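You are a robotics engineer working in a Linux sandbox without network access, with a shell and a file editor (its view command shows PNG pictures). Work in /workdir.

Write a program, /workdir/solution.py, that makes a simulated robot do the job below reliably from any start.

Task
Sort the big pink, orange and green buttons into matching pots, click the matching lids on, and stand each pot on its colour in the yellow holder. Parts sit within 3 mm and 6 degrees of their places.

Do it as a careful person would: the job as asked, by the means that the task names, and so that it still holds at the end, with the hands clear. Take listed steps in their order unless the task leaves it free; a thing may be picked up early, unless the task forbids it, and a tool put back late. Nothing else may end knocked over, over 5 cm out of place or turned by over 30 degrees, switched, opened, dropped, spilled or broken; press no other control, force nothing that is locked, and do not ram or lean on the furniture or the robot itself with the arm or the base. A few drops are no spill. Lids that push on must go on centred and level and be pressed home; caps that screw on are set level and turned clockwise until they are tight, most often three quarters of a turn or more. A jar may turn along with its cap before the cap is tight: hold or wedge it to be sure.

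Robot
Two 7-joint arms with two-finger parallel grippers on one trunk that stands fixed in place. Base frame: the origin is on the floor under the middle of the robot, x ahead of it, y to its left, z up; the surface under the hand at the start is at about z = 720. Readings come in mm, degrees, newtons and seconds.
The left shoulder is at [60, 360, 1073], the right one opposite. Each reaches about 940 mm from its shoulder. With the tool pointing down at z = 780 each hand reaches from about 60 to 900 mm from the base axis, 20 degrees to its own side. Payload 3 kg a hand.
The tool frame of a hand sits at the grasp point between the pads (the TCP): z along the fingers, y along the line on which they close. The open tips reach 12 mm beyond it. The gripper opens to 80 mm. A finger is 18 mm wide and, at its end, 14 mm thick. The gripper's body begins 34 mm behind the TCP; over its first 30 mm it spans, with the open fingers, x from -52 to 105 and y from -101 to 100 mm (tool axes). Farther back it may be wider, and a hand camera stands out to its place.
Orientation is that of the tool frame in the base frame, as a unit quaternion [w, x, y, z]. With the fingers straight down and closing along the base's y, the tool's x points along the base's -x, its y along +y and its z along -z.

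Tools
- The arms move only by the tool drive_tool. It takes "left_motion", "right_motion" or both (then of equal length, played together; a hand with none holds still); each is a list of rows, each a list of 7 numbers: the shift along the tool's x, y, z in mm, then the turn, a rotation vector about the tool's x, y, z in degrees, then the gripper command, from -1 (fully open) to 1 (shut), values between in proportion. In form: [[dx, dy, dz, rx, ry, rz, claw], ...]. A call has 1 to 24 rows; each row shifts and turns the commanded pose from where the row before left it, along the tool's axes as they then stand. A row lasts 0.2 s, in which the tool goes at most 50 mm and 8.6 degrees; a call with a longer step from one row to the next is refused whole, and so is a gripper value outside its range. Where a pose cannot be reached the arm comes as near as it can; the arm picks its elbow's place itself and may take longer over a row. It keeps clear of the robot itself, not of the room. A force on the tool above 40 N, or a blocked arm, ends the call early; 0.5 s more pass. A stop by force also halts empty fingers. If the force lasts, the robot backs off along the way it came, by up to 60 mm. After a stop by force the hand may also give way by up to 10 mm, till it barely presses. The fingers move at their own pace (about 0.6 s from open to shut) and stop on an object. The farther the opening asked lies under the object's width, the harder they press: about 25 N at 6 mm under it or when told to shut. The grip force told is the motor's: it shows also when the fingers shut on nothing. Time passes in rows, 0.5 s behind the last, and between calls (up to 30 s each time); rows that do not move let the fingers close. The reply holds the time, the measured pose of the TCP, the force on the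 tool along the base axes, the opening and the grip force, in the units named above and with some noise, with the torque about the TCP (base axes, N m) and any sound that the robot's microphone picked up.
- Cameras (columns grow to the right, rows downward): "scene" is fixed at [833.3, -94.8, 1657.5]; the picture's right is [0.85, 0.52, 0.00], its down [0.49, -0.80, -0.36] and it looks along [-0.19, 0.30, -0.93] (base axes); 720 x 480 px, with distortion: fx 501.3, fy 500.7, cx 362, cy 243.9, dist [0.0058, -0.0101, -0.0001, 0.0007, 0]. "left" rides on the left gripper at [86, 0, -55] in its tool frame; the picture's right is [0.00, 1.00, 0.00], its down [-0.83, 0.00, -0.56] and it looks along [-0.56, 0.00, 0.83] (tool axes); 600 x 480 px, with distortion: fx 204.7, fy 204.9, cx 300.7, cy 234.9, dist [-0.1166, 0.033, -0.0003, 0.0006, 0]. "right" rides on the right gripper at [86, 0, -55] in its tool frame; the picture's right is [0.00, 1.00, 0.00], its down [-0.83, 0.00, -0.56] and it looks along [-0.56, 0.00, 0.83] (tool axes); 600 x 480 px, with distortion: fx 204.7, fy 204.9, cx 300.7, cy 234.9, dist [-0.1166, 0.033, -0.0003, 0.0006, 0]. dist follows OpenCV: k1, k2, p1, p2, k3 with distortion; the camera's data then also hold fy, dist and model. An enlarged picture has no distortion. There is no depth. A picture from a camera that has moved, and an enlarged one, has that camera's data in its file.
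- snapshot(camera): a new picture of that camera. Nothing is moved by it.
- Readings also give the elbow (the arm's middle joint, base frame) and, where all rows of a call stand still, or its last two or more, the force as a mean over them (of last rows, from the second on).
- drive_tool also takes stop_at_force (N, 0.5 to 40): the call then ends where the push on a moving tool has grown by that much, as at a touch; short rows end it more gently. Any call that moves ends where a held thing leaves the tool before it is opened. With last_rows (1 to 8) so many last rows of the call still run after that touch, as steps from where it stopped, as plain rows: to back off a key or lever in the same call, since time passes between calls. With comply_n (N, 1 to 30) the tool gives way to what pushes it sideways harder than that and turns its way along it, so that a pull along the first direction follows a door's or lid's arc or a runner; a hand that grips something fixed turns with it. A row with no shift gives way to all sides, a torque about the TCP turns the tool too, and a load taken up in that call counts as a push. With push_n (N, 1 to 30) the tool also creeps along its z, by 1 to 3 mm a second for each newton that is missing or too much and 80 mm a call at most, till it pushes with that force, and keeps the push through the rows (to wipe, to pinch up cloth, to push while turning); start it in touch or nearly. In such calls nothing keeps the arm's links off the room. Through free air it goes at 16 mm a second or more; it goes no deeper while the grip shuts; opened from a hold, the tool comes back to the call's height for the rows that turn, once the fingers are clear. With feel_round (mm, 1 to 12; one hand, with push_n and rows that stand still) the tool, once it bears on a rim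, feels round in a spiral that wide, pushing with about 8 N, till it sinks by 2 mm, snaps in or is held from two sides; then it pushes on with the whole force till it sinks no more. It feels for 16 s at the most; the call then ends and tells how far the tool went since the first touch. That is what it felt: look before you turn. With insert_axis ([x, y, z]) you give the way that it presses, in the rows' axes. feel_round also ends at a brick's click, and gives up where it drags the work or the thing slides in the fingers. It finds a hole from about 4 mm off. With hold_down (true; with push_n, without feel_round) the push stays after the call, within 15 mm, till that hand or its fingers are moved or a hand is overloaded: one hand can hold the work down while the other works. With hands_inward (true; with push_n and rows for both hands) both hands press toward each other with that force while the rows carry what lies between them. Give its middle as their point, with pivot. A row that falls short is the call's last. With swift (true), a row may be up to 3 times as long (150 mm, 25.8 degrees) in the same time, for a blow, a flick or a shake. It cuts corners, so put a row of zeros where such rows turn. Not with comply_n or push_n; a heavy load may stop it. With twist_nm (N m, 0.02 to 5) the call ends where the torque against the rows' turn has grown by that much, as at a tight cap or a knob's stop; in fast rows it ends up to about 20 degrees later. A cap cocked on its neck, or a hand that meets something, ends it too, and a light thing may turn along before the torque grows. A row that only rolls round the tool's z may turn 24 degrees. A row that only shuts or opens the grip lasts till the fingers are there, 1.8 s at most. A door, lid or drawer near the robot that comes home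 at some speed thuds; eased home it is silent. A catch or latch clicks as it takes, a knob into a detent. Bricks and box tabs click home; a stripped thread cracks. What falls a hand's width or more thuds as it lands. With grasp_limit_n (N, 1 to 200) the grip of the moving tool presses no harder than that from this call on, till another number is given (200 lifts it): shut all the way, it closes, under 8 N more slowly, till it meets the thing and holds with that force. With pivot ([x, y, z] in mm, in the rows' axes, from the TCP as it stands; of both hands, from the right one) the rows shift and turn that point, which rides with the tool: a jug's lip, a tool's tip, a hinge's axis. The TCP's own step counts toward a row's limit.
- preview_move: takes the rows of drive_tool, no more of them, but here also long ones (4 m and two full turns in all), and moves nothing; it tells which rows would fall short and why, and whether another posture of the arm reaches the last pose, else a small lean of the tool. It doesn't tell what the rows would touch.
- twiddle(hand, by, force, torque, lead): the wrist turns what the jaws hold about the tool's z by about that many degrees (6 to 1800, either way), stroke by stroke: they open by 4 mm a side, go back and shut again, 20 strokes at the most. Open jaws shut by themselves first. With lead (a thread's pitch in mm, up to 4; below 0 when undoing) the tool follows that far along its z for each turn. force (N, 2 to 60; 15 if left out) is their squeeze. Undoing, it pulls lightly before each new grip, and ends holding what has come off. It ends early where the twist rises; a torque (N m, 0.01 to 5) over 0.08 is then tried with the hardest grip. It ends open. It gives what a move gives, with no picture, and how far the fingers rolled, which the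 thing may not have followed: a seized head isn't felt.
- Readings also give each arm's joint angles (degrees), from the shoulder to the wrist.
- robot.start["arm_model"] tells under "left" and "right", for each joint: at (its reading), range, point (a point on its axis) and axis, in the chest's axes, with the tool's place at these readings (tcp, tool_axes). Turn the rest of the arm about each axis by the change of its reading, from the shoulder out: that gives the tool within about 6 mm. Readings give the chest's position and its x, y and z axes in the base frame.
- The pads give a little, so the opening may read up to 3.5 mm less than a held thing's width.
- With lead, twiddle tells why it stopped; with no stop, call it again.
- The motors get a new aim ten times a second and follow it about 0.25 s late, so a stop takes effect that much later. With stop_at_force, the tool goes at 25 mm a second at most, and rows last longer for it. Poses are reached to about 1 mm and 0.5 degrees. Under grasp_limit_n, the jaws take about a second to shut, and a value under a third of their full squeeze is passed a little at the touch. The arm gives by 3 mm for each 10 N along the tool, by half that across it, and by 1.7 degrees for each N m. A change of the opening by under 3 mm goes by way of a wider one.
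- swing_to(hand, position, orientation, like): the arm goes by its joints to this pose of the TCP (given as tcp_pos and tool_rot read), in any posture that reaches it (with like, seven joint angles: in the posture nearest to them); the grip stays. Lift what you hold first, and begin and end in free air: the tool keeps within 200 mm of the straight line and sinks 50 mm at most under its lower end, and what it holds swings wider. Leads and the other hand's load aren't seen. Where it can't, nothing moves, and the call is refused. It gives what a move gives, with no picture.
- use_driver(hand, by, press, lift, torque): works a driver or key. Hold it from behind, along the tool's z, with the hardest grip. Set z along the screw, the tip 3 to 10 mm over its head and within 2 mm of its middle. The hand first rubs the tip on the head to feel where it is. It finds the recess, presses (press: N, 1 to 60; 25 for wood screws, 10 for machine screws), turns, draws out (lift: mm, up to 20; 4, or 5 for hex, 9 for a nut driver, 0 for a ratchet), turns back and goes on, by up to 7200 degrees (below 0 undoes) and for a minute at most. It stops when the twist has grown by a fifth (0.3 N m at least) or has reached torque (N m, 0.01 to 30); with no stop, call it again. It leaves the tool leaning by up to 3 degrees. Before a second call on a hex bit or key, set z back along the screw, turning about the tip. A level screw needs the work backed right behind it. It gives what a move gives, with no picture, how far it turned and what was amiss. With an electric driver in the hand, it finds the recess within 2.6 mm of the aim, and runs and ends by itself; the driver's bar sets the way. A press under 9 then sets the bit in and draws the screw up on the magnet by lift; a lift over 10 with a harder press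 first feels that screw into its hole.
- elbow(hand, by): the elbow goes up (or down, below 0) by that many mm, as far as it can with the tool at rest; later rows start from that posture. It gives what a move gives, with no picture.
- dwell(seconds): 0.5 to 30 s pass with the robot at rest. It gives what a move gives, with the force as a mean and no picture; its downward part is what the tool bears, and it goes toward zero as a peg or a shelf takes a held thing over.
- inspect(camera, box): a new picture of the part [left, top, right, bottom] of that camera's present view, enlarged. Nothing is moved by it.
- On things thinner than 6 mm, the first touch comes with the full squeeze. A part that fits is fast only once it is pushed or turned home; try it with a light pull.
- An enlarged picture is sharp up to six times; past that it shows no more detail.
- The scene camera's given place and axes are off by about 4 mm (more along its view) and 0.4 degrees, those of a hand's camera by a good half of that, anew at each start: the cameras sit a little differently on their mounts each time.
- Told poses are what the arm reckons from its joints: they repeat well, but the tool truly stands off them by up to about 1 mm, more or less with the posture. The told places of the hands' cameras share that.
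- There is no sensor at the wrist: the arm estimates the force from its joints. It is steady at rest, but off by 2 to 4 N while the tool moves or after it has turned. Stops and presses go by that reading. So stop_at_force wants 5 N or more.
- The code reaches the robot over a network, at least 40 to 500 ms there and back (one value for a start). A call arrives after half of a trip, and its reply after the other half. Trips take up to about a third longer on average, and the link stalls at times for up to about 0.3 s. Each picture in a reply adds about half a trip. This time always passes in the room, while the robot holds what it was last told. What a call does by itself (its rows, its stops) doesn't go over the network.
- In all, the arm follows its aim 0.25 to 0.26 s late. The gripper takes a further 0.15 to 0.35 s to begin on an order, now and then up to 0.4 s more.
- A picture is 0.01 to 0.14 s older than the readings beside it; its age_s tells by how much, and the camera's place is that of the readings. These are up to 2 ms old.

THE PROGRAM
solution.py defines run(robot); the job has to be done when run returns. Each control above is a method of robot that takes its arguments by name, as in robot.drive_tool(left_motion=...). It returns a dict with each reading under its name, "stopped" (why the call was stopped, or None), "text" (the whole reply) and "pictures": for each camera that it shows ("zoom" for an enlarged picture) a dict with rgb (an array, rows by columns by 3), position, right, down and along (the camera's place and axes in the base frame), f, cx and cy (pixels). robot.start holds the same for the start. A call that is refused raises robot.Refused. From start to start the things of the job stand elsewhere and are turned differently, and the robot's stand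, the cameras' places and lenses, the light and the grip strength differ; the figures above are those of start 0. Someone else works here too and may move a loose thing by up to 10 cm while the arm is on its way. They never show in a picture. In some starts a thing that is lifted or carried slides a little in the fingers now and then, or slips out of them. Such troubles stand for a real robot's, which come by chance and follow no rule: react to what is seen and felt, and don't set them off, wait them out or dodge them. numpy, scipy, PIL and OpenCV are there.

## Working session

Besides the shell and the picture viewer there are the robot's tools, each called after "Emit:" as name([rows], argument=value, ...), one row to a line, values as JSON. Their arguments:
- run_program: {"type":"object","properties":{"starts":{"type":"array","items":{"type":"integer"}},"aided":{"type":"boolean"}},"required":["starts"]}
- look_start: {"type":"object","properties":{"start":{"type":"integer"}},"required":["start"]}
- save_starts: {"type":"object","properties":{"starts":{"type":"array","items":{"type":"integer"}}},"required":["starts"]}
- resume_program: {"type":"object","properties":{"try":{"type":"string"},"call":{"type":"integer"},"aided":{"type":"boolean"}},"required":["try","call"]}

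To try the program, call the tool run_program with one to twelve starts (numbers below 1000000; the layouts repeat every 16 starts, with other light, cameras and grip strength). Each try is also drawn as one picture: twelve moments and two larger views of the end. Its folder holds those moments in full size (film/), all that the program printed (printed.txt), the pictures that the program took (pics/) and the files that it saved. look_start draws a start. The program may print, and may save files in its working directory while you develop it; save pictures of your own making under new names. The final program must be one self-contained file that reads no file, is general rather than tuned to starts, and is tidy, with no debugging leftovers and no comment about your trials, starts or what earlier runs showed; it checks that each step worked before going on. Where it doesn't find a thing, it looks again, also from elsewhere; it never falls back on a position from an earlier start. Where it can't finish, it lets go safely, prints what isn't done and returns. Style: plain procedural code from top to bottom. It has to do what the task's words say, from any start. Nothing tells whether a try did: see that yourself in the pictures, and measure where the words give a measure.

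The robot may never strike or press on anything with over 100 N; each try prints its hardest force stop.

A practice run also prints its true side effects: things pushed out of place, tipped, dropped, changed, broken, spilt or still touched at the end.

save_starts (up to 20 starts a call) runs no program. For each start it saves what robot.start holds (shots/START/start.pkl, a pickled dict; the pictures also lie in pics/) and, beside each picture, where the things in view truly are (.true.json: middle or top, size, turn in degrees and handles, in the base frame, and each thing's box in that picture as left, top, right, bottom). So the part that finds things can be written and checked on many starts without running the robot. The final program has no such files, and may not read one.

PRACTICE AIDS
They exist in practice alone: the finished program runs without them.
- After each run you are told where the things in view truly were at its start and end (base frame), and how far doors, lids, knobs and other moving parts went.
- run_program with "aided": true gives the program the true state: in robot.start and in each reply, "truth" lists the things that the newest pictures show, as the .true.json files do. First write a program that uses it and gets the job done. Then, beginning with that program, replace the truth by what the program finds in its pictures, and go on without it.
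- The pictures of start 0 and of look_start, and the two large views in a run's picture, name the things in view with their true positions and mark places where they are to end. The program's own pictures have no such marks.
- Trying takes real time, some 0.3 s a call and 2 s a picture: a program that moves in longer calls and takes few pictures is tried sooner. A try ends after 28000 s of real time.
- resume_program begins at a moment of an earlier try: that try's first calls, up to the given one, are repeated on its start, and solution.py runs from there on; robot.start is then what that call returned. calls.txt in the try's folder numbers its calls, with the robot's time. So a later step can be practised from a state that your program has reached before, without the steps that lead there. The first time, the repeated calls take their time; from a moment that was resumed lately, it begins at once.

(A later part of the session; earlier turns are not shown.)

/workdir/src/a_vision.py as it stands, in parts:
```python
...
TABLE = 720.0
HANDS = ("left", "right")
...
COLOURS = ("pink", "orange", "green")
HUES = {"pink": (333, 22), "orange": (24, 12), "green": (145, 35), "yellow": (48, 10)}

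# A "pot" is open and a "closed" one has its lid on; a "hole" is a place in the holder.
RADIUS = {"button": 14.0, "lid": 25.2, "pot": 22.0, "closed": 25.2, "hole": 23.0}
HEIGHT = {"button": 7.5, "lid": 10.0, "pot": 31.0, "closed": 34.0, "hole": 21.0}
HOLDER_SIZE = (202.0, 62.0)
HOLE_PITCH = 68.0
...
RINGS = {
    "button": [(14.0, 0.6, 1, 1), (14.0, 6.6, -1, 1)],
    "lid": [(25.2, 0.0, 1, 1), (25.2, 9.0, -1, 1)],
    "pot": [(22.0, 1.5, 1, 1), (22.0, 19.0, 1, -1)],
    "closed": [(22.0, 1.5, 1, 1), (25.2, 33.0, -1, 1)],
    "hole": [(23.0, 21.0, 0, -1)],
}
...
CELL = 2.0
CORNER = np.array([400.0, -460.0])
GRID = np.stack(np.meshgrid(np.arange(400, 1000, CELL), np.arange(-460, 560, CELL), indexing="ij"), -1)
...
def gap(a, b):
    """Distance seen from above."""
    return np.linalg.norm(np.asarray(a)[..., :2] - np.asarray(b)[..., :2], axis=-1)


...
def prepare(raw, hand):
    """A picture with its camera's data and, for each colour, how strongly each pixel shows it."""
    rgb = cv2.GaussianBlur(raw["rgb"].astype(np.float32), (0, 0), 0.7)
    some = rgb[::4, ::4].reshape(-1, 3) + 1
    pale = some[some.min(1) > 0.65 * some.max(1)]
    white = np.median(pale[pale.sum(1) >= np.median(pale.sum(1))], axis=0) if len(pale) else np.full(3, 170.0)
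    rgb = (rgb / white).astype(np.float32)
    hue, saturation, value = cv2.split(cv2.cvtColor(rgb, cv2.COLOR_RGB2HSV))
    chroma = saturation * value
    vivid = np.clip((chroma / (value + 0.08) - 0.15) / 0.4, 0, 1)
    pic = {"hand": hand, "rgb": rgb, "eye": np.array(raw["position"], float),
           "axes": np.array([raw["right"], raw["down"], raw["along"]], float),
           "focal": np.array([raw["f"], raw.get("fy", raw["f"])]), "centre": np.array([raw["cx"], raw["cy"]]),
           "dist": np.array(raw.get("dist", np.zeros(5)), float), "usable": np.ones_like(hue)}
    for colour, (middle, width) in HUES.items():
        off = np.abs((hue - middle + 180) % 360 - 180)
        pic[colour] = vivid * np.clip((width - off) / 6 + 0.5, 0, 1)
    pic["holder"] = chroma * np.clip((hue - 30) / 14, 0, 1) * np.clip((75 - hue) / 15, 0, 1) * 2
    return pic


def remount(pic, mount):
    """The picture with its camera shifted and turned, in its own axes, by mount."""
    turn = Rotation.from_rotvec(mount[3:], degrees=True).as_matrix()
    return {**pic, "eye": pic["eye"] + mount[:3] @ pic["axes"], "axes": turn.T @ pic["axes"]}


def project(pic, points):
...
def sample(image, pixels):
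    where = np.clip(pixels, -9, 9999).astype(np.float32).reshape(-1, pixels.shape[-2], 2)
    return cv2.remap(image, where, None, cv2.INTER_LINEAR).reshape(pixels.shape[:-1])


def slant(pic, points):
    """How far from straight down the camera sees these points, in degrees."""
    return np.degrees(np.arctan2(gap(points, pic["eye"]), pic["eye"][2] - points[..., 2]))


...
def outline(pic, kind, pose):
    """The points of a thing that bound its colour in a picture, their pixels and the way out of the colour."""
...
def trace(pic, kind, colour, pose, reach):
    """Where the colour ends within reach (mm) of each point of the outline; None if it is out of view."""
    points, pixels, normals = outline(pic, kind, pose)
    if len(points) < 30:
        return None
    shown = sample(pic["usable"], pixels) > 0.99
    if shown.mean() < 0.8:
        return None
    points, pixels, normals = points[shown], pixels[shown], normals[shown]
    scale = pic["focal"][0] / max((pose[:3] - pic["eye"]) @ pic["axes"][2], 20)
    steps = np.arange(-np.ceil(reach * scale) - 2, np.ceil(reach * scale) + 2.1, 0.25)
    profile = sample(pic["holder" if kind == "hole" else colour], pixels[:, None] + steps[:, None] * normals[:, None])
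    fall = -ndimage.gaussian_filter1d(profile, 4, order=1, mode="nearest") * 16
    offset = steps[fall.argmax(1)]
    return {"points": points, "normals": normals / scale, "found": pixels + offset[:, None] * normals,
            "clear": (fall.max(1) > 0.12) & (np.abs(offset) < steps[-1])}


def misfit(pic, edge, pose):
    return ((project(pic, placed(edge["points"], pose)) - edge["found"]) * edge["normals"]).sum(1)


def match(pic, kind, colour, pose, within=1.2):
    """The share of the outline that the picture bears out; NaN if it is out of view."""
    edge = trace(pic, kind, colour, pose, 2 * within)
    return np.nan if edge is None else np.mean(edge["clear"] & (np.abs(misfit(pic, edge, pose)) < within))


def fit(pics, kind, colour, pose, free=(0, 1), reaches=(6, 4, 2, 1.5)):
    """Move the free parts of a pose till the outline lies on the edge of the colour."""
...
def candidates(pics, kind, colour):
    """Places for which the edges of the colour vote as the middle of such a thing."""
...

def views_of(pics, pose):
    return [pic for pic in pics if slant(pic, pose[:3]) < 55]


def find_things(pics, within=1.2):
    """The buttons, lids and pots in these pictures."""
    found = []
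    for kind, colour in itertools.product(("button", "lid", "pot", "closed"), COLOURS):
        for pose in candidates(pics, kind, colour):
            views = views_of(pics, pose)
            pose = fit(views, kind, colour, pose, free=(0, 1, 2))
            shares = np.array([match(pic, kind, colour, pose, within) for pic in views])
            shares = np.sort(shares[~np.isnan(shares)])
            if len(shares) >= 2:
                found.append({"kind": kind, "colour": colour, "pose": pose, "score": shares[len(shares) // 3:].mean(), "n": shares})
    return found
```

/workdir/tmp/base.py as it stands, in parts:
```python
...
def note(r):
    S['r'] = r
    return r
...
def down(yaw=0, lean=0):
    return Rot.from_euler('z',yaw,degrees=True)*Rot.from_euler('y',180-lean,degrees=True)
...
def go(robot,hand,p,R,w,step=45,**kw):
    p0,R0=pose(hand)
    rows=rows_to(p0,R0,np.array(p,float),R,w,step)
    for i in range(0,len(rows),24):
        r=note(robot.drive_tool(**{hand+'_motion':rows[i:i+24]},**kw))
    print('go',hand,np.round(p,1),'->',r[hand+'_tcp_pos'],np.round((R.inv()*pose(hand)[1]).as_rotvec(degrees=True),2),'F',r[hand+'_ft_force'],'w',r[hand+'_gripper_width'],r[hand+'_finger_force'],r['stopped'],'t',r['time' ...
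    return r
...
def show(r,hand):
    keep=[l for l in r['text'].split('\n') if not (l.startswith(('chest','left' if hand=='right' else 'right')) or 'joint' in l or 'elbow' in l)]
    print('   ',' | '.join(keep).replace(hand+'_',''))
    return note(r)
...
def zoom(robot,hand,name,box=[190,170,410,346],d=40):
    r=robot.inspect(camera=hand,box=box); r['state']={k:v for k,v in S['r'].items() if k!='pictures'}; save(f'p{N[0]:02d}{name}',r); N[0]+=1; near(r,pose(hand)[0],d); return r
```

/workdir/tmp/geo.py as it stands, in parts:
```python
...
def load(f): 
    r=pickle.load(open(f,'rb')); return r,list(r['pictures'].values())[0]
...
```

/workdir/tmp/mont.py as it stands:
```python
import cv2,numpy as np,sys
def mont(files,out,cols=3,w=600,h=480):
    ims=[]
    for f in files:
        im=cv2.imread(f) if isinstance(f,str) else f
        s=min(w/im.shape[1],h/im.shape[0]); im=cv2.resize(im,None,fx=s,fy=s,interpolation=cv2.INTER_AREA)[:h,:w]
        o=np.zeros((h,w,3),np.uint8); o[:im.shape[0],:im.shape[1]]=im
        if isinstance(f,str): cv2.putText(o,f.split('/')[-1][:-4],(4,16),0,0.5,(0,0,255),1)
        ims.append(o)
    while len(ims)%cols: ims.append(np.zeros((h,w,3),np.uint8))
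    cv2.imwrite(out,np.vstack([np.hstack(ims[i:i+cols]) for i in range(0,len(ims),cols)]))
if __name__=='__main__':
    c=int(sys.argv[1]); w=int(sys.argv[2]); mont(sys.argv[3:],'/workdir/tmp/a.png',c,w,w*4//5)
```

```bash
cd /workdir; python3 - <<'E'
s=open('src/a_vision.py').read()
s=s[:s.index('def views_of')]
s+='''def views_of(pics, pose):
    return [pic for pic in pics if slant(pic, pose[:3]) < 56]


def examine(pics, kind, colour, pose, within):
    """Fit a thing to all pictures that show its place, and score how well they bear it out."""
    views = views_of(pics, pose)
    pose = fit(views, kind, colour, pose, free=(0, 1, 2))
    shares = np.array([match(pic, kind, colour, pose, within) for pic in views])
    shares = np.sort(shares[~np.isnan(shares)])
    score = shares[len(shares) // 3:].mean() if len(shares) >= 2 else 0
    return {"kind": kind, "colour": colour, "pose": pose, "score": score}


def find_things(pics, within=1.2, least=0.65):
    """The buttons, lids and pots in these pictures; the best match wins a place."""
    found = [examine(pics, kind, colour, pose, within)
             for kind in ("button", "lid", "pot", "closed") for colour in COLOURS
             for pose in candidates(pics, kind, colour)]
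    things = []
    for thing in sorted(found, key=lambda t: -t["score"]):
        if thing["score"] > least and all(gap(thing["pose"], t["pose"]) > 20 for t in things):
            things.append(thing)
    return things


def from_above(pics, name, z, steepest=56):
    """Each picture's layer of that name, laid on the grid at height z; NaN where it does not see."""
    plane = np.dstack([GRID, np.full(GRID.shape[:2], z)])
    layers = []
    for pic in pics:
        pixels = project(pic, plane)
        shown = (sample(pic["usable"], pixels) > 0.99) & (slant(pic, plane) < steepest)
        layers.append(np.where(shown, sample(pic[name], pixels), np.nan))
    return np.array(layers)


def find_holes(pics, within=1.2):
    """The holder's three holes, each with the colour of its floor; empty if they are not seen."""
    layers = from_above(pics, "yellow", TABLE + HEIGHT["hole"])
    mask = (layers > 0.6).sum(0) > 0.6 * np.maximum((layers >= 0).sum(0), 2)
    for loop in cv2.findContours(mask.astype(np.uint8), cv2.RETR_EXTERNAL, cv2.CHAIN_APPROX_NONE)[0]:
        middle, size, angle = cv2.minAreaRect((loop[:, 0, ::-1] * CELL + CORNER).astype(np.float32))
        if np.abs(np.sort(size)[::-1] - HOLDER_SIZE).max() > 20:
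            continue
        angle = np.radians(angle + 90 * (size[0] < size[1]))
        step = HOLE_PITCH * np.array([np.cos(angle), np.sin(angle), 0, 0, 0])
        poses = [np.array([*middle, TABLE, 0, 0]) + i * step for i in (-1, 0, 1)]
        poses = [fit(views_of(pics, pose), "hole", None, pose, reaches=(10, 8)) for pose in poses]
        holes = [examine(pics, "hole", None, pose, within) for pose in poses]
        tints = [{c: sum(sample(pic[c], project(pic, hole["pose"][None, :3] + [0, 0, 8]))[0]
                         for pic in views_of(pics, hole["pose"])) for c in COLOURS} for hole in holes]
        order = max(itertools.permutations(COLOURS), key=lambda cs: sum(t[c] for t, c in zip(tints, cs)))
        return [{**hole, "colour": colour} for hole, colour in zip(holes, order)]
    return []


def calibrate(pics, things):
    """How each hand's camera sits on its mount: so that all its views of each thing agree."""
    sightings = []
    for pic in pics:
        rows = []
        for i, thing in enumerate(things):
            if slant(pic, thing["pose"][:3]) < 56:
                pose = fit([pic], thing["kind"], thing["colour"], thing["pose"])
                if match(pic, thing["kind"], thing["colour"], pose) > 0.8:
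                    rise = np.mean([ring[1] for ring in RINGS[thing["kind"]]])
                    rows.append([i, rise, *project(pic, pose[:3] + [0, 0, rise])])
        if rows:
            sightings.append((pic, np.array(rows)))
    on_table = np.array([thing["kind"] != "button" for thing in things])

    def errors(values):
        mounts, places = values[:12].reshape(2, 6), values[12:].reshape(-1, 3)
        out = [(mounts / [2, 2, 2, 0.3, 0.3, 0.3]).ravel(), (places[:, 2] - TABLE) * np.where(on_table, 1, 0.05)]
        for pic, rows in sightings:
            points = places[rows[:, 0].astype(int)] + rows[:, 1:2] * [0, 0, 1]
            out.append((project(remount(pic, mounts[HANDS.index(pic["hand"])]), points) - rows[:, 2:]).ravel() / 0.5)
        return np.concatenate(out)

    start = np.concatenate([np.zeros(12)] + [thing["pose"][:3] for thing in things])
    r = least_squares(errors, start, loss="soft_l1")
    print('rms',np.sqrt(np.mean(r.fun[12+len(things):]**2))*0.5,len(r.fun))
    return dict(zip(HANDS, r.x[:12].reshape(2, 6)))
'''
s=s.replace('(value + 0.08)','(value + 0.12)').replace('- 0.15) / 0.4','- 0.14) / 0.4')
open('src/a_vision.py','w').write(s)
E
cat > tmp/t1.py <<'E'
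import sys,pickle,time,glob; sys.path[:0]=['/workdir/src','/workdir/tmp']
from a_vision import *
np.set_printoptions(precision=2,suppress=True,linewidth=200)
ALL={}
for fn in sorted(glob.glob('/workdir/runs/00[56]_*/survey.pkl')):
    D=pickle.load(open(fn,'rb')); t=time.time()
    pics=[prepare(o[1],o[0]) for o in D]
    for p in pics: p['usable'][285:]=0
    F=find_things(pics,2.5)+find_holes(pics,2.5)
    M=calibrate(pics,F); pics=[remount(p,M[p['hand']]) for p in pics]
    print(fn[14:26],len(F),M['left'],M['right'])
    ALL[fn]=M
    F=find_things(pics,least=0.3); H=find_holes(pics)
    T=[t for o in D for t in o[2]]
    E={}; bad=[]
    for f in F:
        n=min(T,key=lambda t:gap(t['centre'],f['pose']))
        if gap(n['centre'],f['pose'])<4 and n['name'].split()[-1]==f['kind']: E.setdefault(f['kind'],[]).append([*(f['pose'][:2]-n['centre'][:2]),f['pose'][2]-n['foot_top_z'][0],f['score']])
        else: bad.append((f['kind'],f['colour'],f['pose'][:3].round().tolist(),round(float(f['score']),2)))
    for k,e in E.items(): e=np.array(e); print('  ',k,len(e),'mean',e.mean(0),'sd',e.std(0)[:3],'min',e[:,3].min().round(2))
    print('   bad',bad[:2])
    print('   holes',[(h['colour'],round(float(h['pose'][2]),1),round(float(h['score']),2)) for h in H],gap(H[0]['pose'],H[2]['pose']).round(2)/2,H[1]['pose'][:2],round(time.time()-t,1))
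pickle.dump(ALL,open('/workdir/tmp/mounts.pkl','wb'))
E
python3 tmp/t1.py
```

```text
rms 0.1924487586860741 133
005_start1/s 17 [-1.13  0.71 -1.51 -0.09 -0.21  0.02] [ 3.34 -0.27 -0.51  0.16 -0.05 -0.05]
   button 9 mean [-0.13  0.7  -0.47  0.76] sd [0.49 0.2  0.5 ] min 0.39
   pot 3 mean [-0.05  0.61  1.16  0.76] sd [0.18 0.33 0.72] min 0.56
   lid 3 mean [-0.35  0.74 -0.9   0.72] sd [0.29 0.47 0.48] min 0.58
   bad [('button', 'green', [852.0, 72.0, 723.0], 0.41), ('button', 'orange', [844.0, 207.0, 727.0], 0.4)]
   holes [('green', 719.0, 0.93), ('orange', 719.0, 0.94), ('pink', 718.2, 0.9)] 67.905 [848.13 138.72] 7.4
rms 0.24720569256797395 128
006_start18/ 18 [ 0.24 -0.99  3.1  -0.15 -0.07  0.22] [ 0.45  0.02 -3.64 -0.12  0.06 -0.03]
   button 9 mean [ 0.2   0.71 -0.23  0.77] sd [0.41 0.27 0.71] min 0.53
   lid 3 mean [-0.84 -0.07  0.09  0.74] sd [0.52 0.33 0.3 ] min 0.56
   pot 3 mean [-0.04  0.32  1.74  0.75] sd [0.33 0.41 0.42] min 0.6
   bad [('button', 'pink', [840.0, 111.0, 725.0], 0.39), ('button', 'orange', [842.0, 42.0, 728.0], 0.35)]
   holes [('green', 719.4, 0.78), ('orange', 719.4, 0.85), ('pink', 718.9, 0.9)] 68.175 [843.37  41.45] 5.3
rms 0.23038608300926858 184
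006_start19/ 20 [ 0.78  1.31  5.91  0.14 -0.16  0.08] [ 0.28  1.2  -0.58 -0.26 -0.07  0.26]
   button 9 mean [-0.08  0.37 -0.56  0.82] sd [0.32 0.27 0.49] min 0.6
   lid 3 mean [-0.67  0.41 -0.67  0.76] sd [0.19 0.31 0.41] min 0.68
   pot 3 mean [-0.76  0.65  0.86  0.8 ] sd [0.32 0.27 0.32] min 0.79
   bad [('button', 'green', [741.0, 8.0, 723.0], 0.52), ('button', 'pink', [742.0, 143.0, 723.0], 0.51)]
   holes [('green', 719.3, 0.95), ('orange', 719.2, 0.91), ('pink', 718.6, 0.93)] 67.935 [741.96  75.07] 7.0
rms 0.26593477183659964 151
006_start23/ 19 [ 0.89  0.8   3.18 -0.05 -0.03 -0.1 ] [ 0.02  0.45  1.22 -0.11 -0.16  0.19]
   button 9 mean [ 0.29 -0.74 -0.43  0.77] sd [0.26 0.21 0.48] min 0.58
   pot 3 mean [ 0.86 -0.41  1.59  0.74] sd [0.14 0.36 0.33] min 0.59
   lid 3 mean [ 0.41 -0.77 -0.45  0.65] sd [0.19 0.28 0.41] min 0.54
   bad [('button', 'orange', [849.0, 74.0, 727.0], 0.41), ('button', 'orange', [846.0, 143.0, 726.0], 0.38)]
   holes [('green', 719.6, 0.91), ('orange', 719.4, 0.94), ('pink', 718.9, 0.94)] 67.86 [849.81  73.18] 6.9
rms 0.26045470703356693 142
006_start24/ 18 [-0.27  0.23 -0.31 -0.11 -0.07 -0.16] [ 0.34  0.49  2.52 -0.01 -0.53 -0.16]
   button 9 mean [ 1.12 -0.55 -1.01  0.78] sd [0.19 0.14 0.78] min 0.56
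   lid 3 mean [ 1.42 -0.61 -0.86  0.69] sd [0.33 0.09 0.38] min 0.59
   pot 3 mean [ 1.52 -0.68  1.59  0.71] sd [0.44 0.18 0.24] min 0.7
   bad [('button', 'pink', [801.0, 217.0, 723.0], 0.4), ('button', 'orange', [799.0, 150.0, 727.0], 0.35)]
   holes [('green', 719.3, 0.88), ('orange', 718.7, 0.9), ('pink', 717.9, 0.89)] 67.875 [798.99 148.65] 6.3
rms 0.20594641049943693 159
006_start26/ 21 [ 1.16  0.24 -3.16 -0.08  0.01 -0.18] [ 0.59  1.92  3.66  0.03  0.04 -0.12]
   button 9 mean [ 0.04 -0.76 -0.62  0.81] sd [0.38 0.42 0.56] min 0.57
   lid 3 mean [ 0.29 -1.02 -0.67  0.78] sd [0.19 0.39 0.07] min 0.69
   pot 3 mean [ 0.39 -0.2   1.39  0.7 ] sd [0.32 0.54 0.39] min 0.5
   bad [('button', 'pink', [746.0, 145.0, 723.0], 0.45), ('button', 'green', [734.0, 11.0, 722.0], 0.45)]
   holes [('green', 718.9, 0.92), ('orange', 718.8, 0.92), ('pink', 718.2, 0.92)] 67.93 [740.26  77.46] 8.5
rms 0.269607685893098 160
006_start29/ 18 [ 3.11 -0.56 -0.02 -0.22 -0.05  0.23] [ 1.33  0.96 -0.49  0.14  0.12  0.23]
   button 9 mean [-0.22 -0.96  0.04  0.84] sd [0.32 0.5  0.87] min 0.56
   pot 3 mean [-0.47 -0.31  1.52  0.73] sd [0.24 0.24 0.49] min 0.63
   lid 3 mean [-0.3  -0.37 -0.04  0.72] sd [0.15 0.21 0.26] min 0.59
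   bad [('button', 'pink', [787.0, 51.0, 724.0], 0.43), ('button', 'orange', [784.0, -17.0, 729.0], 0.38)]
   holes [('green', 719.4, 0.91), ('orange', 719.7, 0.92), ('pink', 718.8, 0.92)] 67.76 [785.47 -17.85] 5.3
```

```bash
cd /workdir; cat > tmp/viz.py <<'E'
import numpy as np, cv2
def tile(V,pic,kind,colour,pose,size=200,field=False,within=1.2):
    pts,px,n=V.outline(pic,kind,pose)
    c=(px.max(0)+px.min(0))/2; h=(px.max(0)-px.min(0)).max()*0.7; s=size/2/h
    M=np.array([[s,0,size/2-c[0]*s],[0,s,size/2-c[1]*s]])
    im=np.clip(pic['rgb']*170,0,255).astype(np.uint8)[...,::-1] if not field else np.dstack([(np.clip(pic['holder' if kind=='hole' else colour],0,1)*200).astype(np.uint8)]*3)
    im=cv2.warpAffine(im,M,(size,size))
    e=V.trace(pic,kind,colour,pose,2*within)
    for q in px: cv2.circle(im,tuple(np.rint(M@[*q,1]).astype(int).tolist()),1,(255,255,0),-1)
    if e is not None:
        for q,cl in zip(e['found'],e['clear']): cv2.circle(im,tuple(np.rint(M@[*q,1]).astype(int).tolist()),1,(0,0,255) if cl else (255,0,0),-1)
    cv2.putText(im,'%.2f %d'%(V.match(pic,kind,colour,pose,within),V.slant(pic,pose[:3])),(2,12),0,0.45,(0,255,255),1)
    return im
E
cat > tmp/t3.py <<'E'
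import sys,pickle,time,glob; sys.path[:0]=['/workdir/src','/workdir/tmp']
from a_vision import *
import a_vision as V, viz
from mont import mont
fn='/workdir/runs/005_start1/survey.pkl'
M=pickle.load(open('/workdir/tmp/mounts.pkl','rb'))[fn]
D=pickle.load(open(fn,'rb'))
pics=[remount(prepare(o[1],o[0]),M[o[0]]) for o in D]
for p in pics: p['usable'][285:]=0
F=find_things(pics,least=0.3); ims=[]
for f in F: print(f['kind'],f['colour'],round(f['score'],2),end='; ')
for k in ('button','lid','pot'):
    f=[f for f in F if f['kind']==k and f['colour']=='green'][0]
    vs=[p for p in views_of(pics,f['pose']) if not np.isnan(match(p,k,'green',f['pose']))][:4]
    for p in vs: ims+=[viz.tile(V,p,k,'green',f['pose']),viz.tile(V,p,k,'green',f['pose'],field=True)]
mont(ims,'/workdir/tmp/a.png',8,200,200)
E
python3 tmp/t3.py
```

```text
button orange 0.94; pot orange 0.93; lid orange 0.91; button orange 0.91; button orange 0.89; button pink 0.82; button pink 0.82; button pink 0.79; pot pink 0.78; lid pink 0.67; button green 0.65; button green 0.58; lid green 0.58; pot green 0.56; button green 0.41; button orange 0.4; button green 0.39; 
```

View /workdir/tmp/a.png

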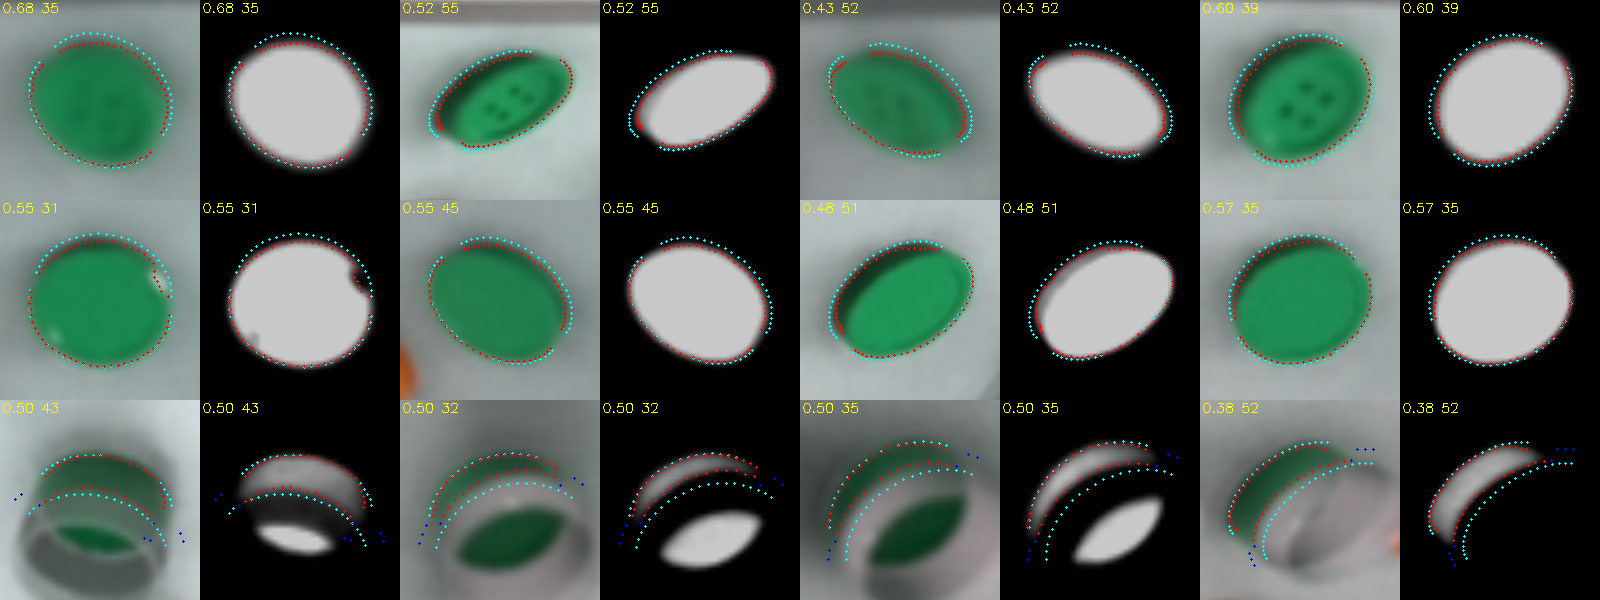

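```bash
cd /workdir; python3 - <<'E'
s=open('src/a_vision.py').read()
a=s.index('    profile = sample(pic["holder"'); b=s.index('def misfit')
s=s[:a]+'''    lines = pixels[:, None] + steps[:, None] * normals[:, None]
    tint = sample(pic["holder" if kind == "hole" else colour], lines)
    fall = -ndimage.gaussian_filter1d(tint, 10, order=1, mode="nearest") * 25
    change = np.linalg.norm(ndimage.gaussian_filter1d(sample(pic["rgb"], lines)**GAM[0], 2, axis=1, order=1, mode="nearest"), axis=2)
    offset = steps[(change * np.clip(1.4 * fall / (fall.max(1, keepdims=True) + 1e-3), 0, 1)).argmax(1)]
    return {"points": points, "normals": normals / scale, "found": pixels + offset[:, None] * normals,
            "clear": (fall.max(1) > 0.12) & (np.abs(offset) < steps[-1])}


'''+s[b:]
s=s.replace('.reshape(pixels.shape[:-1])','.reshape(pixels.shape[:-1] + image.shape[2:])').replace('np.ceil(reach * scale) - 2, np.ceil(reach * scale) + 2.1','np.ceil(reach * scale) - 3, np.ceil(reach * scale) + 3.1')
s+='GAM=[1]\n'
open('src/a_vision.py','w').write(s)
E
cat > tmp/t4.py <<'E'
import sys,pickle,time,glob; sys.path[:0]=['/workdir/src','/workdir/tmp']
from a_vision import *
np.set_printoptions(precision=2,suppress=True,linewidth=200)
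MM=pickle.load(open('/workdir/tmp/mounts.pkl','rb'))
for g in (1,2.2):
  GAM[0]=g; R={}
  for fn,M in MM.items():
    D=pickle.load(open(fn,'rb'))
    pics=[remount(prepare(o[1],o[0]),M[o[0]]) for o in D]
    for p in pics: p['usable'][285:]=0
    for f in find_things(pics,least=0.6)+find_holes(pics):
        q=f['pose'].copy(); q[2]=724 if q[2]>722.3 and f['kind']=='button' else 720
        for p in views_of(pics,q):
            e=trace(p,f['kind'],f['colour'],q,3)
            if e is None: continue
            m=-misfit(p,e,q)
            for r in RINGS[f['kind']]:
                k=e['clear']&(e['points'][:,2]==r[1])
                if k.sum()>5: R.setdefault((f['kind'],r[1]),{}).setdefault(f['colour'],[]).append(np.median(m[k]))
        R.setdefault((f['kind'],-1),{}).setdefault(f['colour'],[]).append(f['score'])
  for k in sorted(R): print(g,k,[(c,np.array([np.mean(v),np.std(v)]).round(2).tolist()) for c,v in sorted(R[k].items())])
E
python3 tmp/t4.py
```

```text
1 ('button', -1) [('green', [0.92, 0.09]), ('orange', [0.91, 0.06]), ('pink', [0.91, 0.07])]
1 ('button', 0.6) [('green', [-0.34, 0.52]), ('orange', [-0.44, 0.53]), ('pink', [-0.57, 0.67])]
1 ('button', 6.6) [('green', [-0.8, 0.4]), ('orange', [-0.86, 0.38]), ('pink', [-0.75, 0.46])]
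1 ('hole', -1) [('green', [0.98, 0.01]), ('orange', [0.99, 0.01]), ('pink', [0.99, 0.01])]
1 ('hole', 21.0) [('green', [0.52, 0.19]), ('orange', [0.47, 0.15]), ('pink', [0.52, 0.19])]
1 ('lid', -1) [('green', [0.93, 0.05]), ('orange', [0.91, 0.02]), ('pink', [0.92, 0.02])]
1 ('lid', 0.0) [('green', [-0.47, 0.49]), ('orange', [-0.4, 0.63]), ('pink', [-0.47, 0.55])]
1 ('lid', 9.0) [('green', [-0.65, 0.4]), ('orange', [-0.86, 0.36]), ('pink', [-0.65, 0.36])]
1 ('pot', -1) [('green', [0.84, 0.04]), ('orange', [0.87, 0.02]), ('pink', [0.86, 0.02])]
1 ('pot', 1.5) [('green', [-0.73, 0.41]), ('orange', [-0.6, 0.36]), ('pink', [-0.76, 0.47])]
1 ('pot', 19.0) [('green', [-0.1, 0.4]), ('orange', [-0.15, 0.32]), ('pink', [-0.1, 0.4])]
2.2 ('button', -1) [('green', [0.96, 0.04]), ('orange', [0.81, 0.1]), ('pink', [0.82, 0.08])]
2.2 ('button', 0.6) [('green', [0.14, 0.61]), ('orange', [-1.36, 1.63]), ('pink', [-1.08, 1.53])]
2.2 ('button', 6.6) [('green', [-0.24, 0.36]), ('orange', [-0.31, 0.36]), ('pink', [-0.33, 0.46])]
2.2 ('hole', -1) [('green', [1.0, 0.0]), ('orange', [1.0, 0.0]), ('pink', [1.0, 0.0])]
2.2 ('hole', 21.0) [('green', [0.08, 0.16]), ('orange', [0.11, 0.13]), ('pink', [0.1, 0.15])]
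2.2 ('lid', -1) [('green', [0.98, 0.02]), ('orange', [0.87, 0.03]), ('pink', [0.88, 0.04])]
2.2 ('lid', 0.0) [('green', [-0.02, 0.62]), ('orange', [-0.71, 1.54]), ('pink', [-0.66, 1.39])]
2.2 ('lid', 9.0) [('green', [-0.12, 0.36]), ('orange', [-0.29, 0.36]), ('pink', [-0.23, 0.36])]
2.2 ('pot', -1) [('green', [0.86, 0.02]), ('orange', [0.89, 0.02]), ('pink', [0.88, 0.01])]
2.2 ('pot', 1.5) [('green', [-0.36, 0.38]), ('orange', [-0.15, 0.36]), ('pink', [-0.27, 0.36])]
2.2 ('pot', 19.0) [('green', [0.24, 0.37]), ('orange', [0.15, 0.32]), ('pink', [0.21, 0.38])]
```

```bash
cd /workdir; python3 - <<'E'
s=open('src/a_vision.py').read()
s=s.replace('''    change = np.linalg.norm(ndimage.gaussian_filter1d(sample(pic["rgb"], lines)**GAM[0], 2, axis=1, order=1, mode="nearest"), axis=2)
''','''    light = sample(pic["rgb"], lines) ** 2.2 * CONTRAST[layer]
    change = np.linalg.norm(ndimage.gaussian_filter1d(light, 2, axis=1, order=1, mode="nearest"), axis=2)
''').replace('''    tint = sample(pic["holder" if kind == "hole" else colour], lines)
''','''    layer = "holder" if kind == "hole" else colour
    tint = sample(pic[layer], lines)
''').replace('GAM=[1]\n','').replace('''"yellow": (48, 10)}
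''','''"yellow": (48, 10)}
# How much red, green and blue count where the edge of each colour is sought.
CONTRAST = {"pink": (0.15, 1, 0.3), "orange": (0.15, 0.5, 1), "green": (1, 0.3, 0.3), "holder": (1, 1, 0.3)}
''')
open('src/a_vision.py','w').write(s)
E
sed -i 's/for g in (1,2.2)/for g in (2.2,)/; s/GAM\[0\]=g; //' tmp/t4.py; python3 tmp/t1.py | grep -v "mean" | cut -c1-150; python3 tmp/t4.py
```

```text
rms 0.18279603719727078 242
005_start1/s 20 [-1.75  0.28 -1.52 -0.19 -0.08  0.04] [ 3.52 -0.39 -0.88  0.05 -0.08 -0.  ]
   bad [('button', 'green', [853.0, 71.0, 725.0], 0.44), ('button', 'pink', [843.0, 207.0, 725.0], 0.43)]
   holes [('green', 719.1, 1.0), ('orange', 719.4, 0.99), ('pink', 719.3, 1.0)] 68.02 [848.08 139.41] 11.0
rms 0.24363098108700745 262
006_start18/ 18 [-0.09 -0.74  3.42 -0.11 -0.05  0.27] [ 0.38  0.49 -2.88 -0.05  0.05  0.11]
   bad [('button', 'pink', [840.0, 110.0, 726.0], 0.45), ('button', 'green', [845.0, -26.0, 726.0], 0.36)]
   holes [('green', 719.8, 1.0), ('orange', 719.8, 1.0), ('pink', 719.8, 1.0)] 68.075 [843.12  42.11] 9.5
rms 0.23547651592704671 248
006_start19/ 18 [ 0.78  1.46  5.7   0.12 -0.17  0.11] [ 0.31  1.47 -0.56 -0.28  0.01  0.3 ]
   bad [('button', 'pink', [742.0, 144.0, 725.0], 0.4), ('button', 'orange', [740.0, 75.0, 727.0], 0.34)]
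   holes [('green', 719.7, 1.0), ('orange', 719.9, 1.0), ('pink', 719.9, 1.0)] 67.99 [741.81  75.45] 7.6
rms 0.26457439151991907 249
006_start23/ 19 [ 0.91  1.12  3.59  0.01 -0.01 -0.13] [-0.16  0.27  1.27 -0.28 -0.17  0.25]
   bad [('button', 'orange', [849.0, 74.0, 726.0], 0.42), ('button', 'green', [857.0, 5.0, 725.0], 0.39)]
   holes [('green', 719.9, 1.0), ('orange', 720.1, 1.0), ('pink', 719.8, 1.0)] 67.86 [849.44  73.56] 8.3
rms 0.1891569773698656 233
006_start24/ 19 [-0.48  0.6  -0.33 -0.04 -0.03 -0.17] [ 0.26  0.62  2.54 -0.02 -0.53 -0.14]
   bad [('button', 'pink', [801.0, 217.0, 725.0], 0.42), ('button', 'green', [797.0, 81.0, 725.0], 0.36)]
   holes [('green', 719.8, 1.0), ('orange', 719.5, 1.0), ('pink', 719.4, 1.0)] 67.98 [799.18 149.3 ] 7.6
rms 0.16822303008068706 268
006_start26/ 18 [ 1.05  0.04 -3.13 -0.19  0.02 -0.17] [ 0.53  2.18  3.62 -0.    0.07 -0.11]
   bad [('lid', 'orange', [745.0, 146.0, 729.0], 0.41), ('button', 'green', [735.0, 10.0, 727.0], 0.36)]
   holes [('green', 719.6, 1.0), ('orange', 719.6, 1.0), ('pink', 719.6, 1.0)] 67.955 [740.17  77.87] 8.5
rms 0.2709697499230538 261
006_start29/ 19 [2.68 0.35 0.52 0.04 0.05 0.23] [ 1.44  0.3  -0.04 -0.01  0.09  0.21]
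   bad [('button', 'green', [784.0, -86.0, 725.0], 0.39), ('lid', 'orange', [786.0, 50.0, 729.0], 0.39)]
   holes [('green', 719.7, 0.98), ('orange', 720.0, 1.0), ('pink', 719.8, 1.0)] 67.81 [785.69 -17.77] 7.6
2.2 ('button', -1) [('green', [0.98, 0.03]), ('orange', [0.98, 0.02]), ('pink', [0.98, 0.03])]
2.2 ('button', 0.6) [('green', [0.15, 0.24]), ('orange', [0.15, 0.41]), ('pink', [-0.03, 0.43])]
2.2 ('button', 6.6) [('green', [-0.04, 0.25]), ('orange', [-0.04, 0.26]), ('pink', [-0.08, 0.28])]
2.2 ('hole', -1) [('green', [1.0, 0.01]), ('orange', [1.0, 0.0]), ('pink', [1.0, 0.0])]
2.2 ('hole', 21.0) [('green', [0.09, 0.14]), ('orange', [0.11, 0.13]), ('pink', [0.08, 0.13])]
2.2 ('lid', -1) [('green', [0.99, 0.01]), ('orange', [0.99, 0.01]), ('pink', [0.99, 0.01])]
2.2 ('lid', 0.0) [('green', [0.01, 0.34]), ('orange', [0.19, 0.34]), ('pink', [0.07, 0.36])]
2.2 ('lid', 9.0) [('green', [0.07, 0.24]), ('orange', [-0.02, 0.26]), ('pink', [-0.06, 0.2])]
2.2 ('pot', -1) [('green', [0.86, 0.01]), ('orange', [0.89, 0.01]), ('pink', [0.88, 0.01])]
2.2 ('pot', 1.5) [('green', [-0.37, 0.31]), ('orange', [-0.24, 0.33]), ('pink', [-0.37, 0.3])]
2.2 ('pot', 19.0) [('green', [0.41, 0.25]), ('orange', [0.4, 0.29]), ('pink', [0.4, 0.31])]
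```

```bash
cd /workdir; sed -i 's/(22.0, 1.5, 1, 1)/(22.0, 2.0, 1, 1)/g; s/(22.0, 19.0, 1, -1)/(22.0, 19.6, 1, -1)/; s/(23.0, 21.0, 0, -1)/(22.9, 20.8, 0, -1)/' src/a_vision.py
cat > tmp/data.py <<'E'
import pickle,numpy as np
MM=pickle.load(open('/workdir/tmp/mounts.pkl','rb'))
def load(V,i):
    fn=list(MM)[i]; D=pickle.load(open(fn,'rb'))
    pics=[V.remount(V.prepare(o[1],o[0]),MM[fn][o[0]]) for o in D]
    for p in pics: p['usable'][285:]=0
    return pics
E
cat > tmp/t5.py <<'E'
import sys,pickle,time,glob,warnings; sys.path[:0]=['/workdir/src','/workdir/tmp']
warnings.simplefilter('ignore')
from a_vision import *
import a_vision as V, data
from mont import mont
def edges(p):
    g=np.log(p['rgb'].min(2)*0.3+p['rgb'].mean(2)*0.7+0.1)
    g=cv2.GaussianBlur(g,(0,0),0.9); g=g-cv2.GaussianBlur(g,(0,0),3)
    return np.hypot(*np.gradient(g))
ims=[]
for i in (0,3):
    pics=data.load(V,i)
    for p in pics: p['edges']=edges(p)
    print([round(float(np.median(p['edges'][:285]))*1000,1) for p in pics])
    ims.append(np.dstack([np.clip(np.vstack([pics[14]['edges'][:285],pics[17]['edges'][:285]])*10000,0,255).astype(np.uint8)]*3))
    for z in (734,763):
        L=from_above(pics,'edges',z,58)
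        q=np.nanquantile(L,0.25,axis=0)
        ims.append(cv2.resize(np.dstack([np.clip(np.nan_to_num(q[50:280,100:480])*10000,0,255).astype(np.uint8)]*3),None,fx=2,fy=2))
mont(ims,'/workdir/tmp/a.png',3,640,420)
E
python3 tmp/t5.py
```

```text
[3.6, 4.0, 3.4, 3.7, 3.0, 3.6, 3.1, 4.5, 4.3, 5.0, 5.0, 5.3, 3.5, 4.0, 2.8, 3.9, 2.4, 4.0]
[3.5, 2.8, 3.3, 2.8, 3.0, 2.7, 2.5, 3.4, 3.3, 3.5, 5.8, 3.8, 3.2, 2.8, 2.5, 2.8, 2.1, 2.9]
```

View /workdir/tmp/a.png

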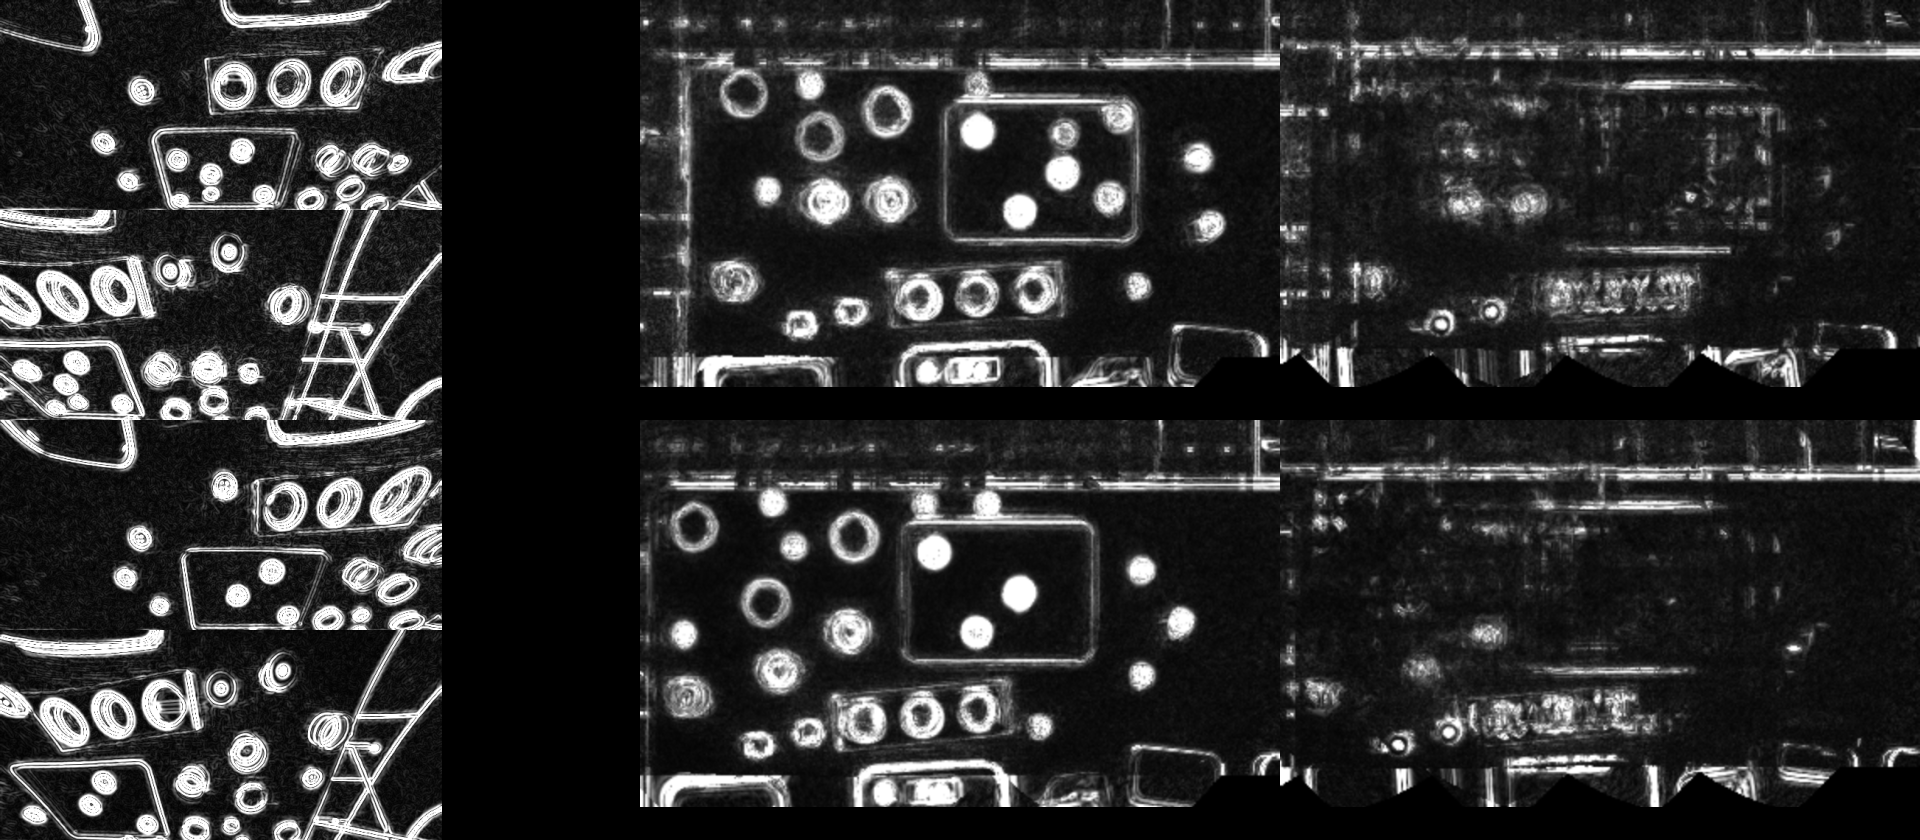

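```bash
cd /workdir; cat tmp/base.py > solution.py; cat >> solution.py <<'E'
import sys
def run(robot):
    sys.stdout=open('log.txt','w',buffering=1)
    note(robot.start); hand='left'; b=np.array([639,306.]); R=down(0)
    go(robot,hand,[b[0]+86,b[1],800],R,42); zoom(robot,hand,'top',[225,30,375,150],130)
    go(robot,hand,[602+86,139,800],R,42); zoom(robot,hand,'top',[225,30,375,150],0)
    go(robot,hand,[*b,790],R,0); zoom(robot,hand,'button')
    go(robot,hand,[b[0]+3,b[1]-4,750],R,0)
    show(go(robot,hand,[b[0]+3,b[1]-4,740],R,0,step=1,stop_at_force=5),hand)
    rows(robot,hand,[[0,0,0,0,0,0,1]]*3+[[-2,-2,0,0,0,0,1]]*12,push_n=4)
    rows(robot,hand,[[0,0,-25,0,0,0,1]]*2); zoom(robot,hand,'after',d=130)
E
```

```text
(no output)
```

Emit:
run_program(starts=[1], aided=true)

```text
start 1: the program ran to its end; ended at 19 s after 11 calls; force stops 0; side effects: none; picture: runs/007_start1/film.png
truly, at the start (base frame, mm): pot holder middle [848.0, 139.0, 730.0], turned -86.0 degrees; coat button middle [639.0, 306.0, 728.0], turned 120.0 degrees; coat button middle [767.0, 418.0, 724.0], turned -120.0 degrees; coat button middle [601.0, -61.0, 724.0], turned -25.0 degrees; coat button middle [687.0, 402.0, 724.0], turned -169.0 degrees; coat button middle [727.0, -111.0, 724.0], turned 78.0 degrees; coat button middle [602.0, 139.0, 724.0], turned 138.0 degrees; coat button middle [658.0, 242.0, 728.0], turned -113.0 degrees; coat button middle [841.0, 330.0, 724.0], turned 110.0 degrees; coat button middle [734.0, 296.0, 728.0], turned -126.0 degrees; button pot middle [737.0, 36.0, 735.0], turned -123.0 degrees; button pot middle [834.0, -148.0, 735.0], turned 111.0 degrees; button pot middle [739.0, -42.0, 735.0], turned -59.0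 degrees; pot lid middle [611.0, -139.0, 725.0], turned -96.0 degrees; pot lid middle [662.0, -49.0, 725.0], turned -84.0 degrees; pot lid middle [632.0, 32.0, 725.0], turned -96.0 degrees
truly, at the end (base frame, mm): pot holder middle [848.0, 139.0, 730.0], turned -86.0 degrees; coat button middle [664.0, 282.0, 728.0], turned 120.0 degrees; coat button middle [767.0, 418.0, 724.0], turned -120.0 degrees; coat button middle [601.0, -61.0, 724.0], turned -25.0 degrees; coat button middle [687.0, 402.0, 724.0], turned -169.0 degrees; coat button middle [727.0, -111.0, 724.0], turned 78.0 degrees; coat button middle [602.0, 139.0, 724.0], turned 138.0 degrees; coat button middle [659.0, 242.0, 728.0], turned -113.0 degrees; coat button middle [841.0, 330.0, 724.0], turned 110.0 degrees; coat button middle [735.0, 295.0, 728.0], turned -126.0 degrees; button pot middle [737.0, 36.0, 735.0], turned -123.0 degrees; button pot middle [834.0, -148.0, 735.0], turned 111.0 degrees; button pot middle [739.0, -42.0, 735.0], turned -59.0 degrees; pot lid middle [611.0, -139.0, 725.0], turned -96.0 degrees; pot lid middle [662.0, -49.0, 725.0], turned -84.0 degrees; pot lid middle [632.0, 32.0, 725.0], turned -96.0 degrees
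```

```bash
cd /workdir/runs; d=$(ls -d *_start1 | tail -1); cd $d; cut -c1-200 log.txt; python3 ../../tmp/mont.py 4 480 p*_zoom.png
```

```text
go left [725. 306. 800.] -> [725.1, 306.0, 799.8] [0.   0.23 0.  ] F [-0.8, 0.7, -0.3] w 42.0 0.0 None t 2.4 []
      T coat button [639.0, 306.0, 728.0] 0 [724.0, 731.0] {}
      T coat button [767.0, 418.0, 724.0] 0 [720.0, 727.0] {}
      T coat button [687.0, 402.0, 724.0] 0 [720.0, 727.0] {}
      T coat button [658.0, 242.0, 728.0] 0 [724.0, 731.0] {}
      T coat button [841.0, 330.0, 724.0] 0 [720.0, 727.0] {}
      T coat button [734.0, 296.0, 728.0] 0 [724.0, 731.0] {}
go left [688 139 800] -> [688.3, 139.5, 800.0] [-0.23 -0.11 -0.11] F [-0.3, 2.7, -1.1] w 42.0 0.1 None t 4.9 []
go left [639. 306. 790.] -> [638.7, 306.1, 789.1] [ 0.34 -0.34  0.23] F [-0.1, 0.2, 0.0] w 0.0 27.1 None t 7.4 []
      T coat button [639.0, 306.0, 728.0] 0 [724.0, 731.0] {}
go left [642. 302. 750.] -> [642.1, 301.3, 750.1] [0.11 0.34 0.11] F [-1.3, 0.4, 0.6] w 0.0 27.2 None t 9.3 []
go left [642. 302. 740.] -> [642.0, 301.9, 743.5] [-0.23 -0.11 -0.34] F [0.2, -0.1, -0.1] w 0.0 27.6 stopped in row 11 (left hand): the force on the tool changed by as much as was asked; the commanded
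    time: 12.5 | tcp_pos: [642.0, 301.9, 743.5] | tool_rot: [0.001, -0.003, 1.0, 0.002] | ft_force: [0.2, -0.1, -0.1] | ft_torque: [-0.13, 0.13, 0.09] | gripper_width: 0.0 | finger_force: 27.6 | stopp
    time: 16.5 | tcp_pos: [666.5, 278.6, 743.6] | tool_rot: [0.002, -0.003, 1.0, 0.002] | ft_force: [-0.8, 1.2, 3.0] | ft_torque: [-0.21, 0.28, -0.12] | gripper_width: 0.0 | finger_force: 27.7
    time: 17.9 | tcp_pos: [665.2, 278.0, 791.3] | tool_rot: [0.001, -0.003, 1.0, 0.002] | ft_force: [0.4, 0.5, -1.4] | ft_torque: [-0.08, 0.13, -0.16] | gripper_width: 0.0 | finger_force: 26.8
      T coat button [664.0, 282.0, 728.0] 0 [724.0, 731.0] {}
      T coat button [687.0, 402.0, 724.0] 0 [720.0, 727.0] {}
      T coat button [659.0, 242.0, 728.0] 0 [724.0, 731.0] {}
      T coat button [735.0, 295.0, 728.0] 0 [724.0, 731.0] {}
```

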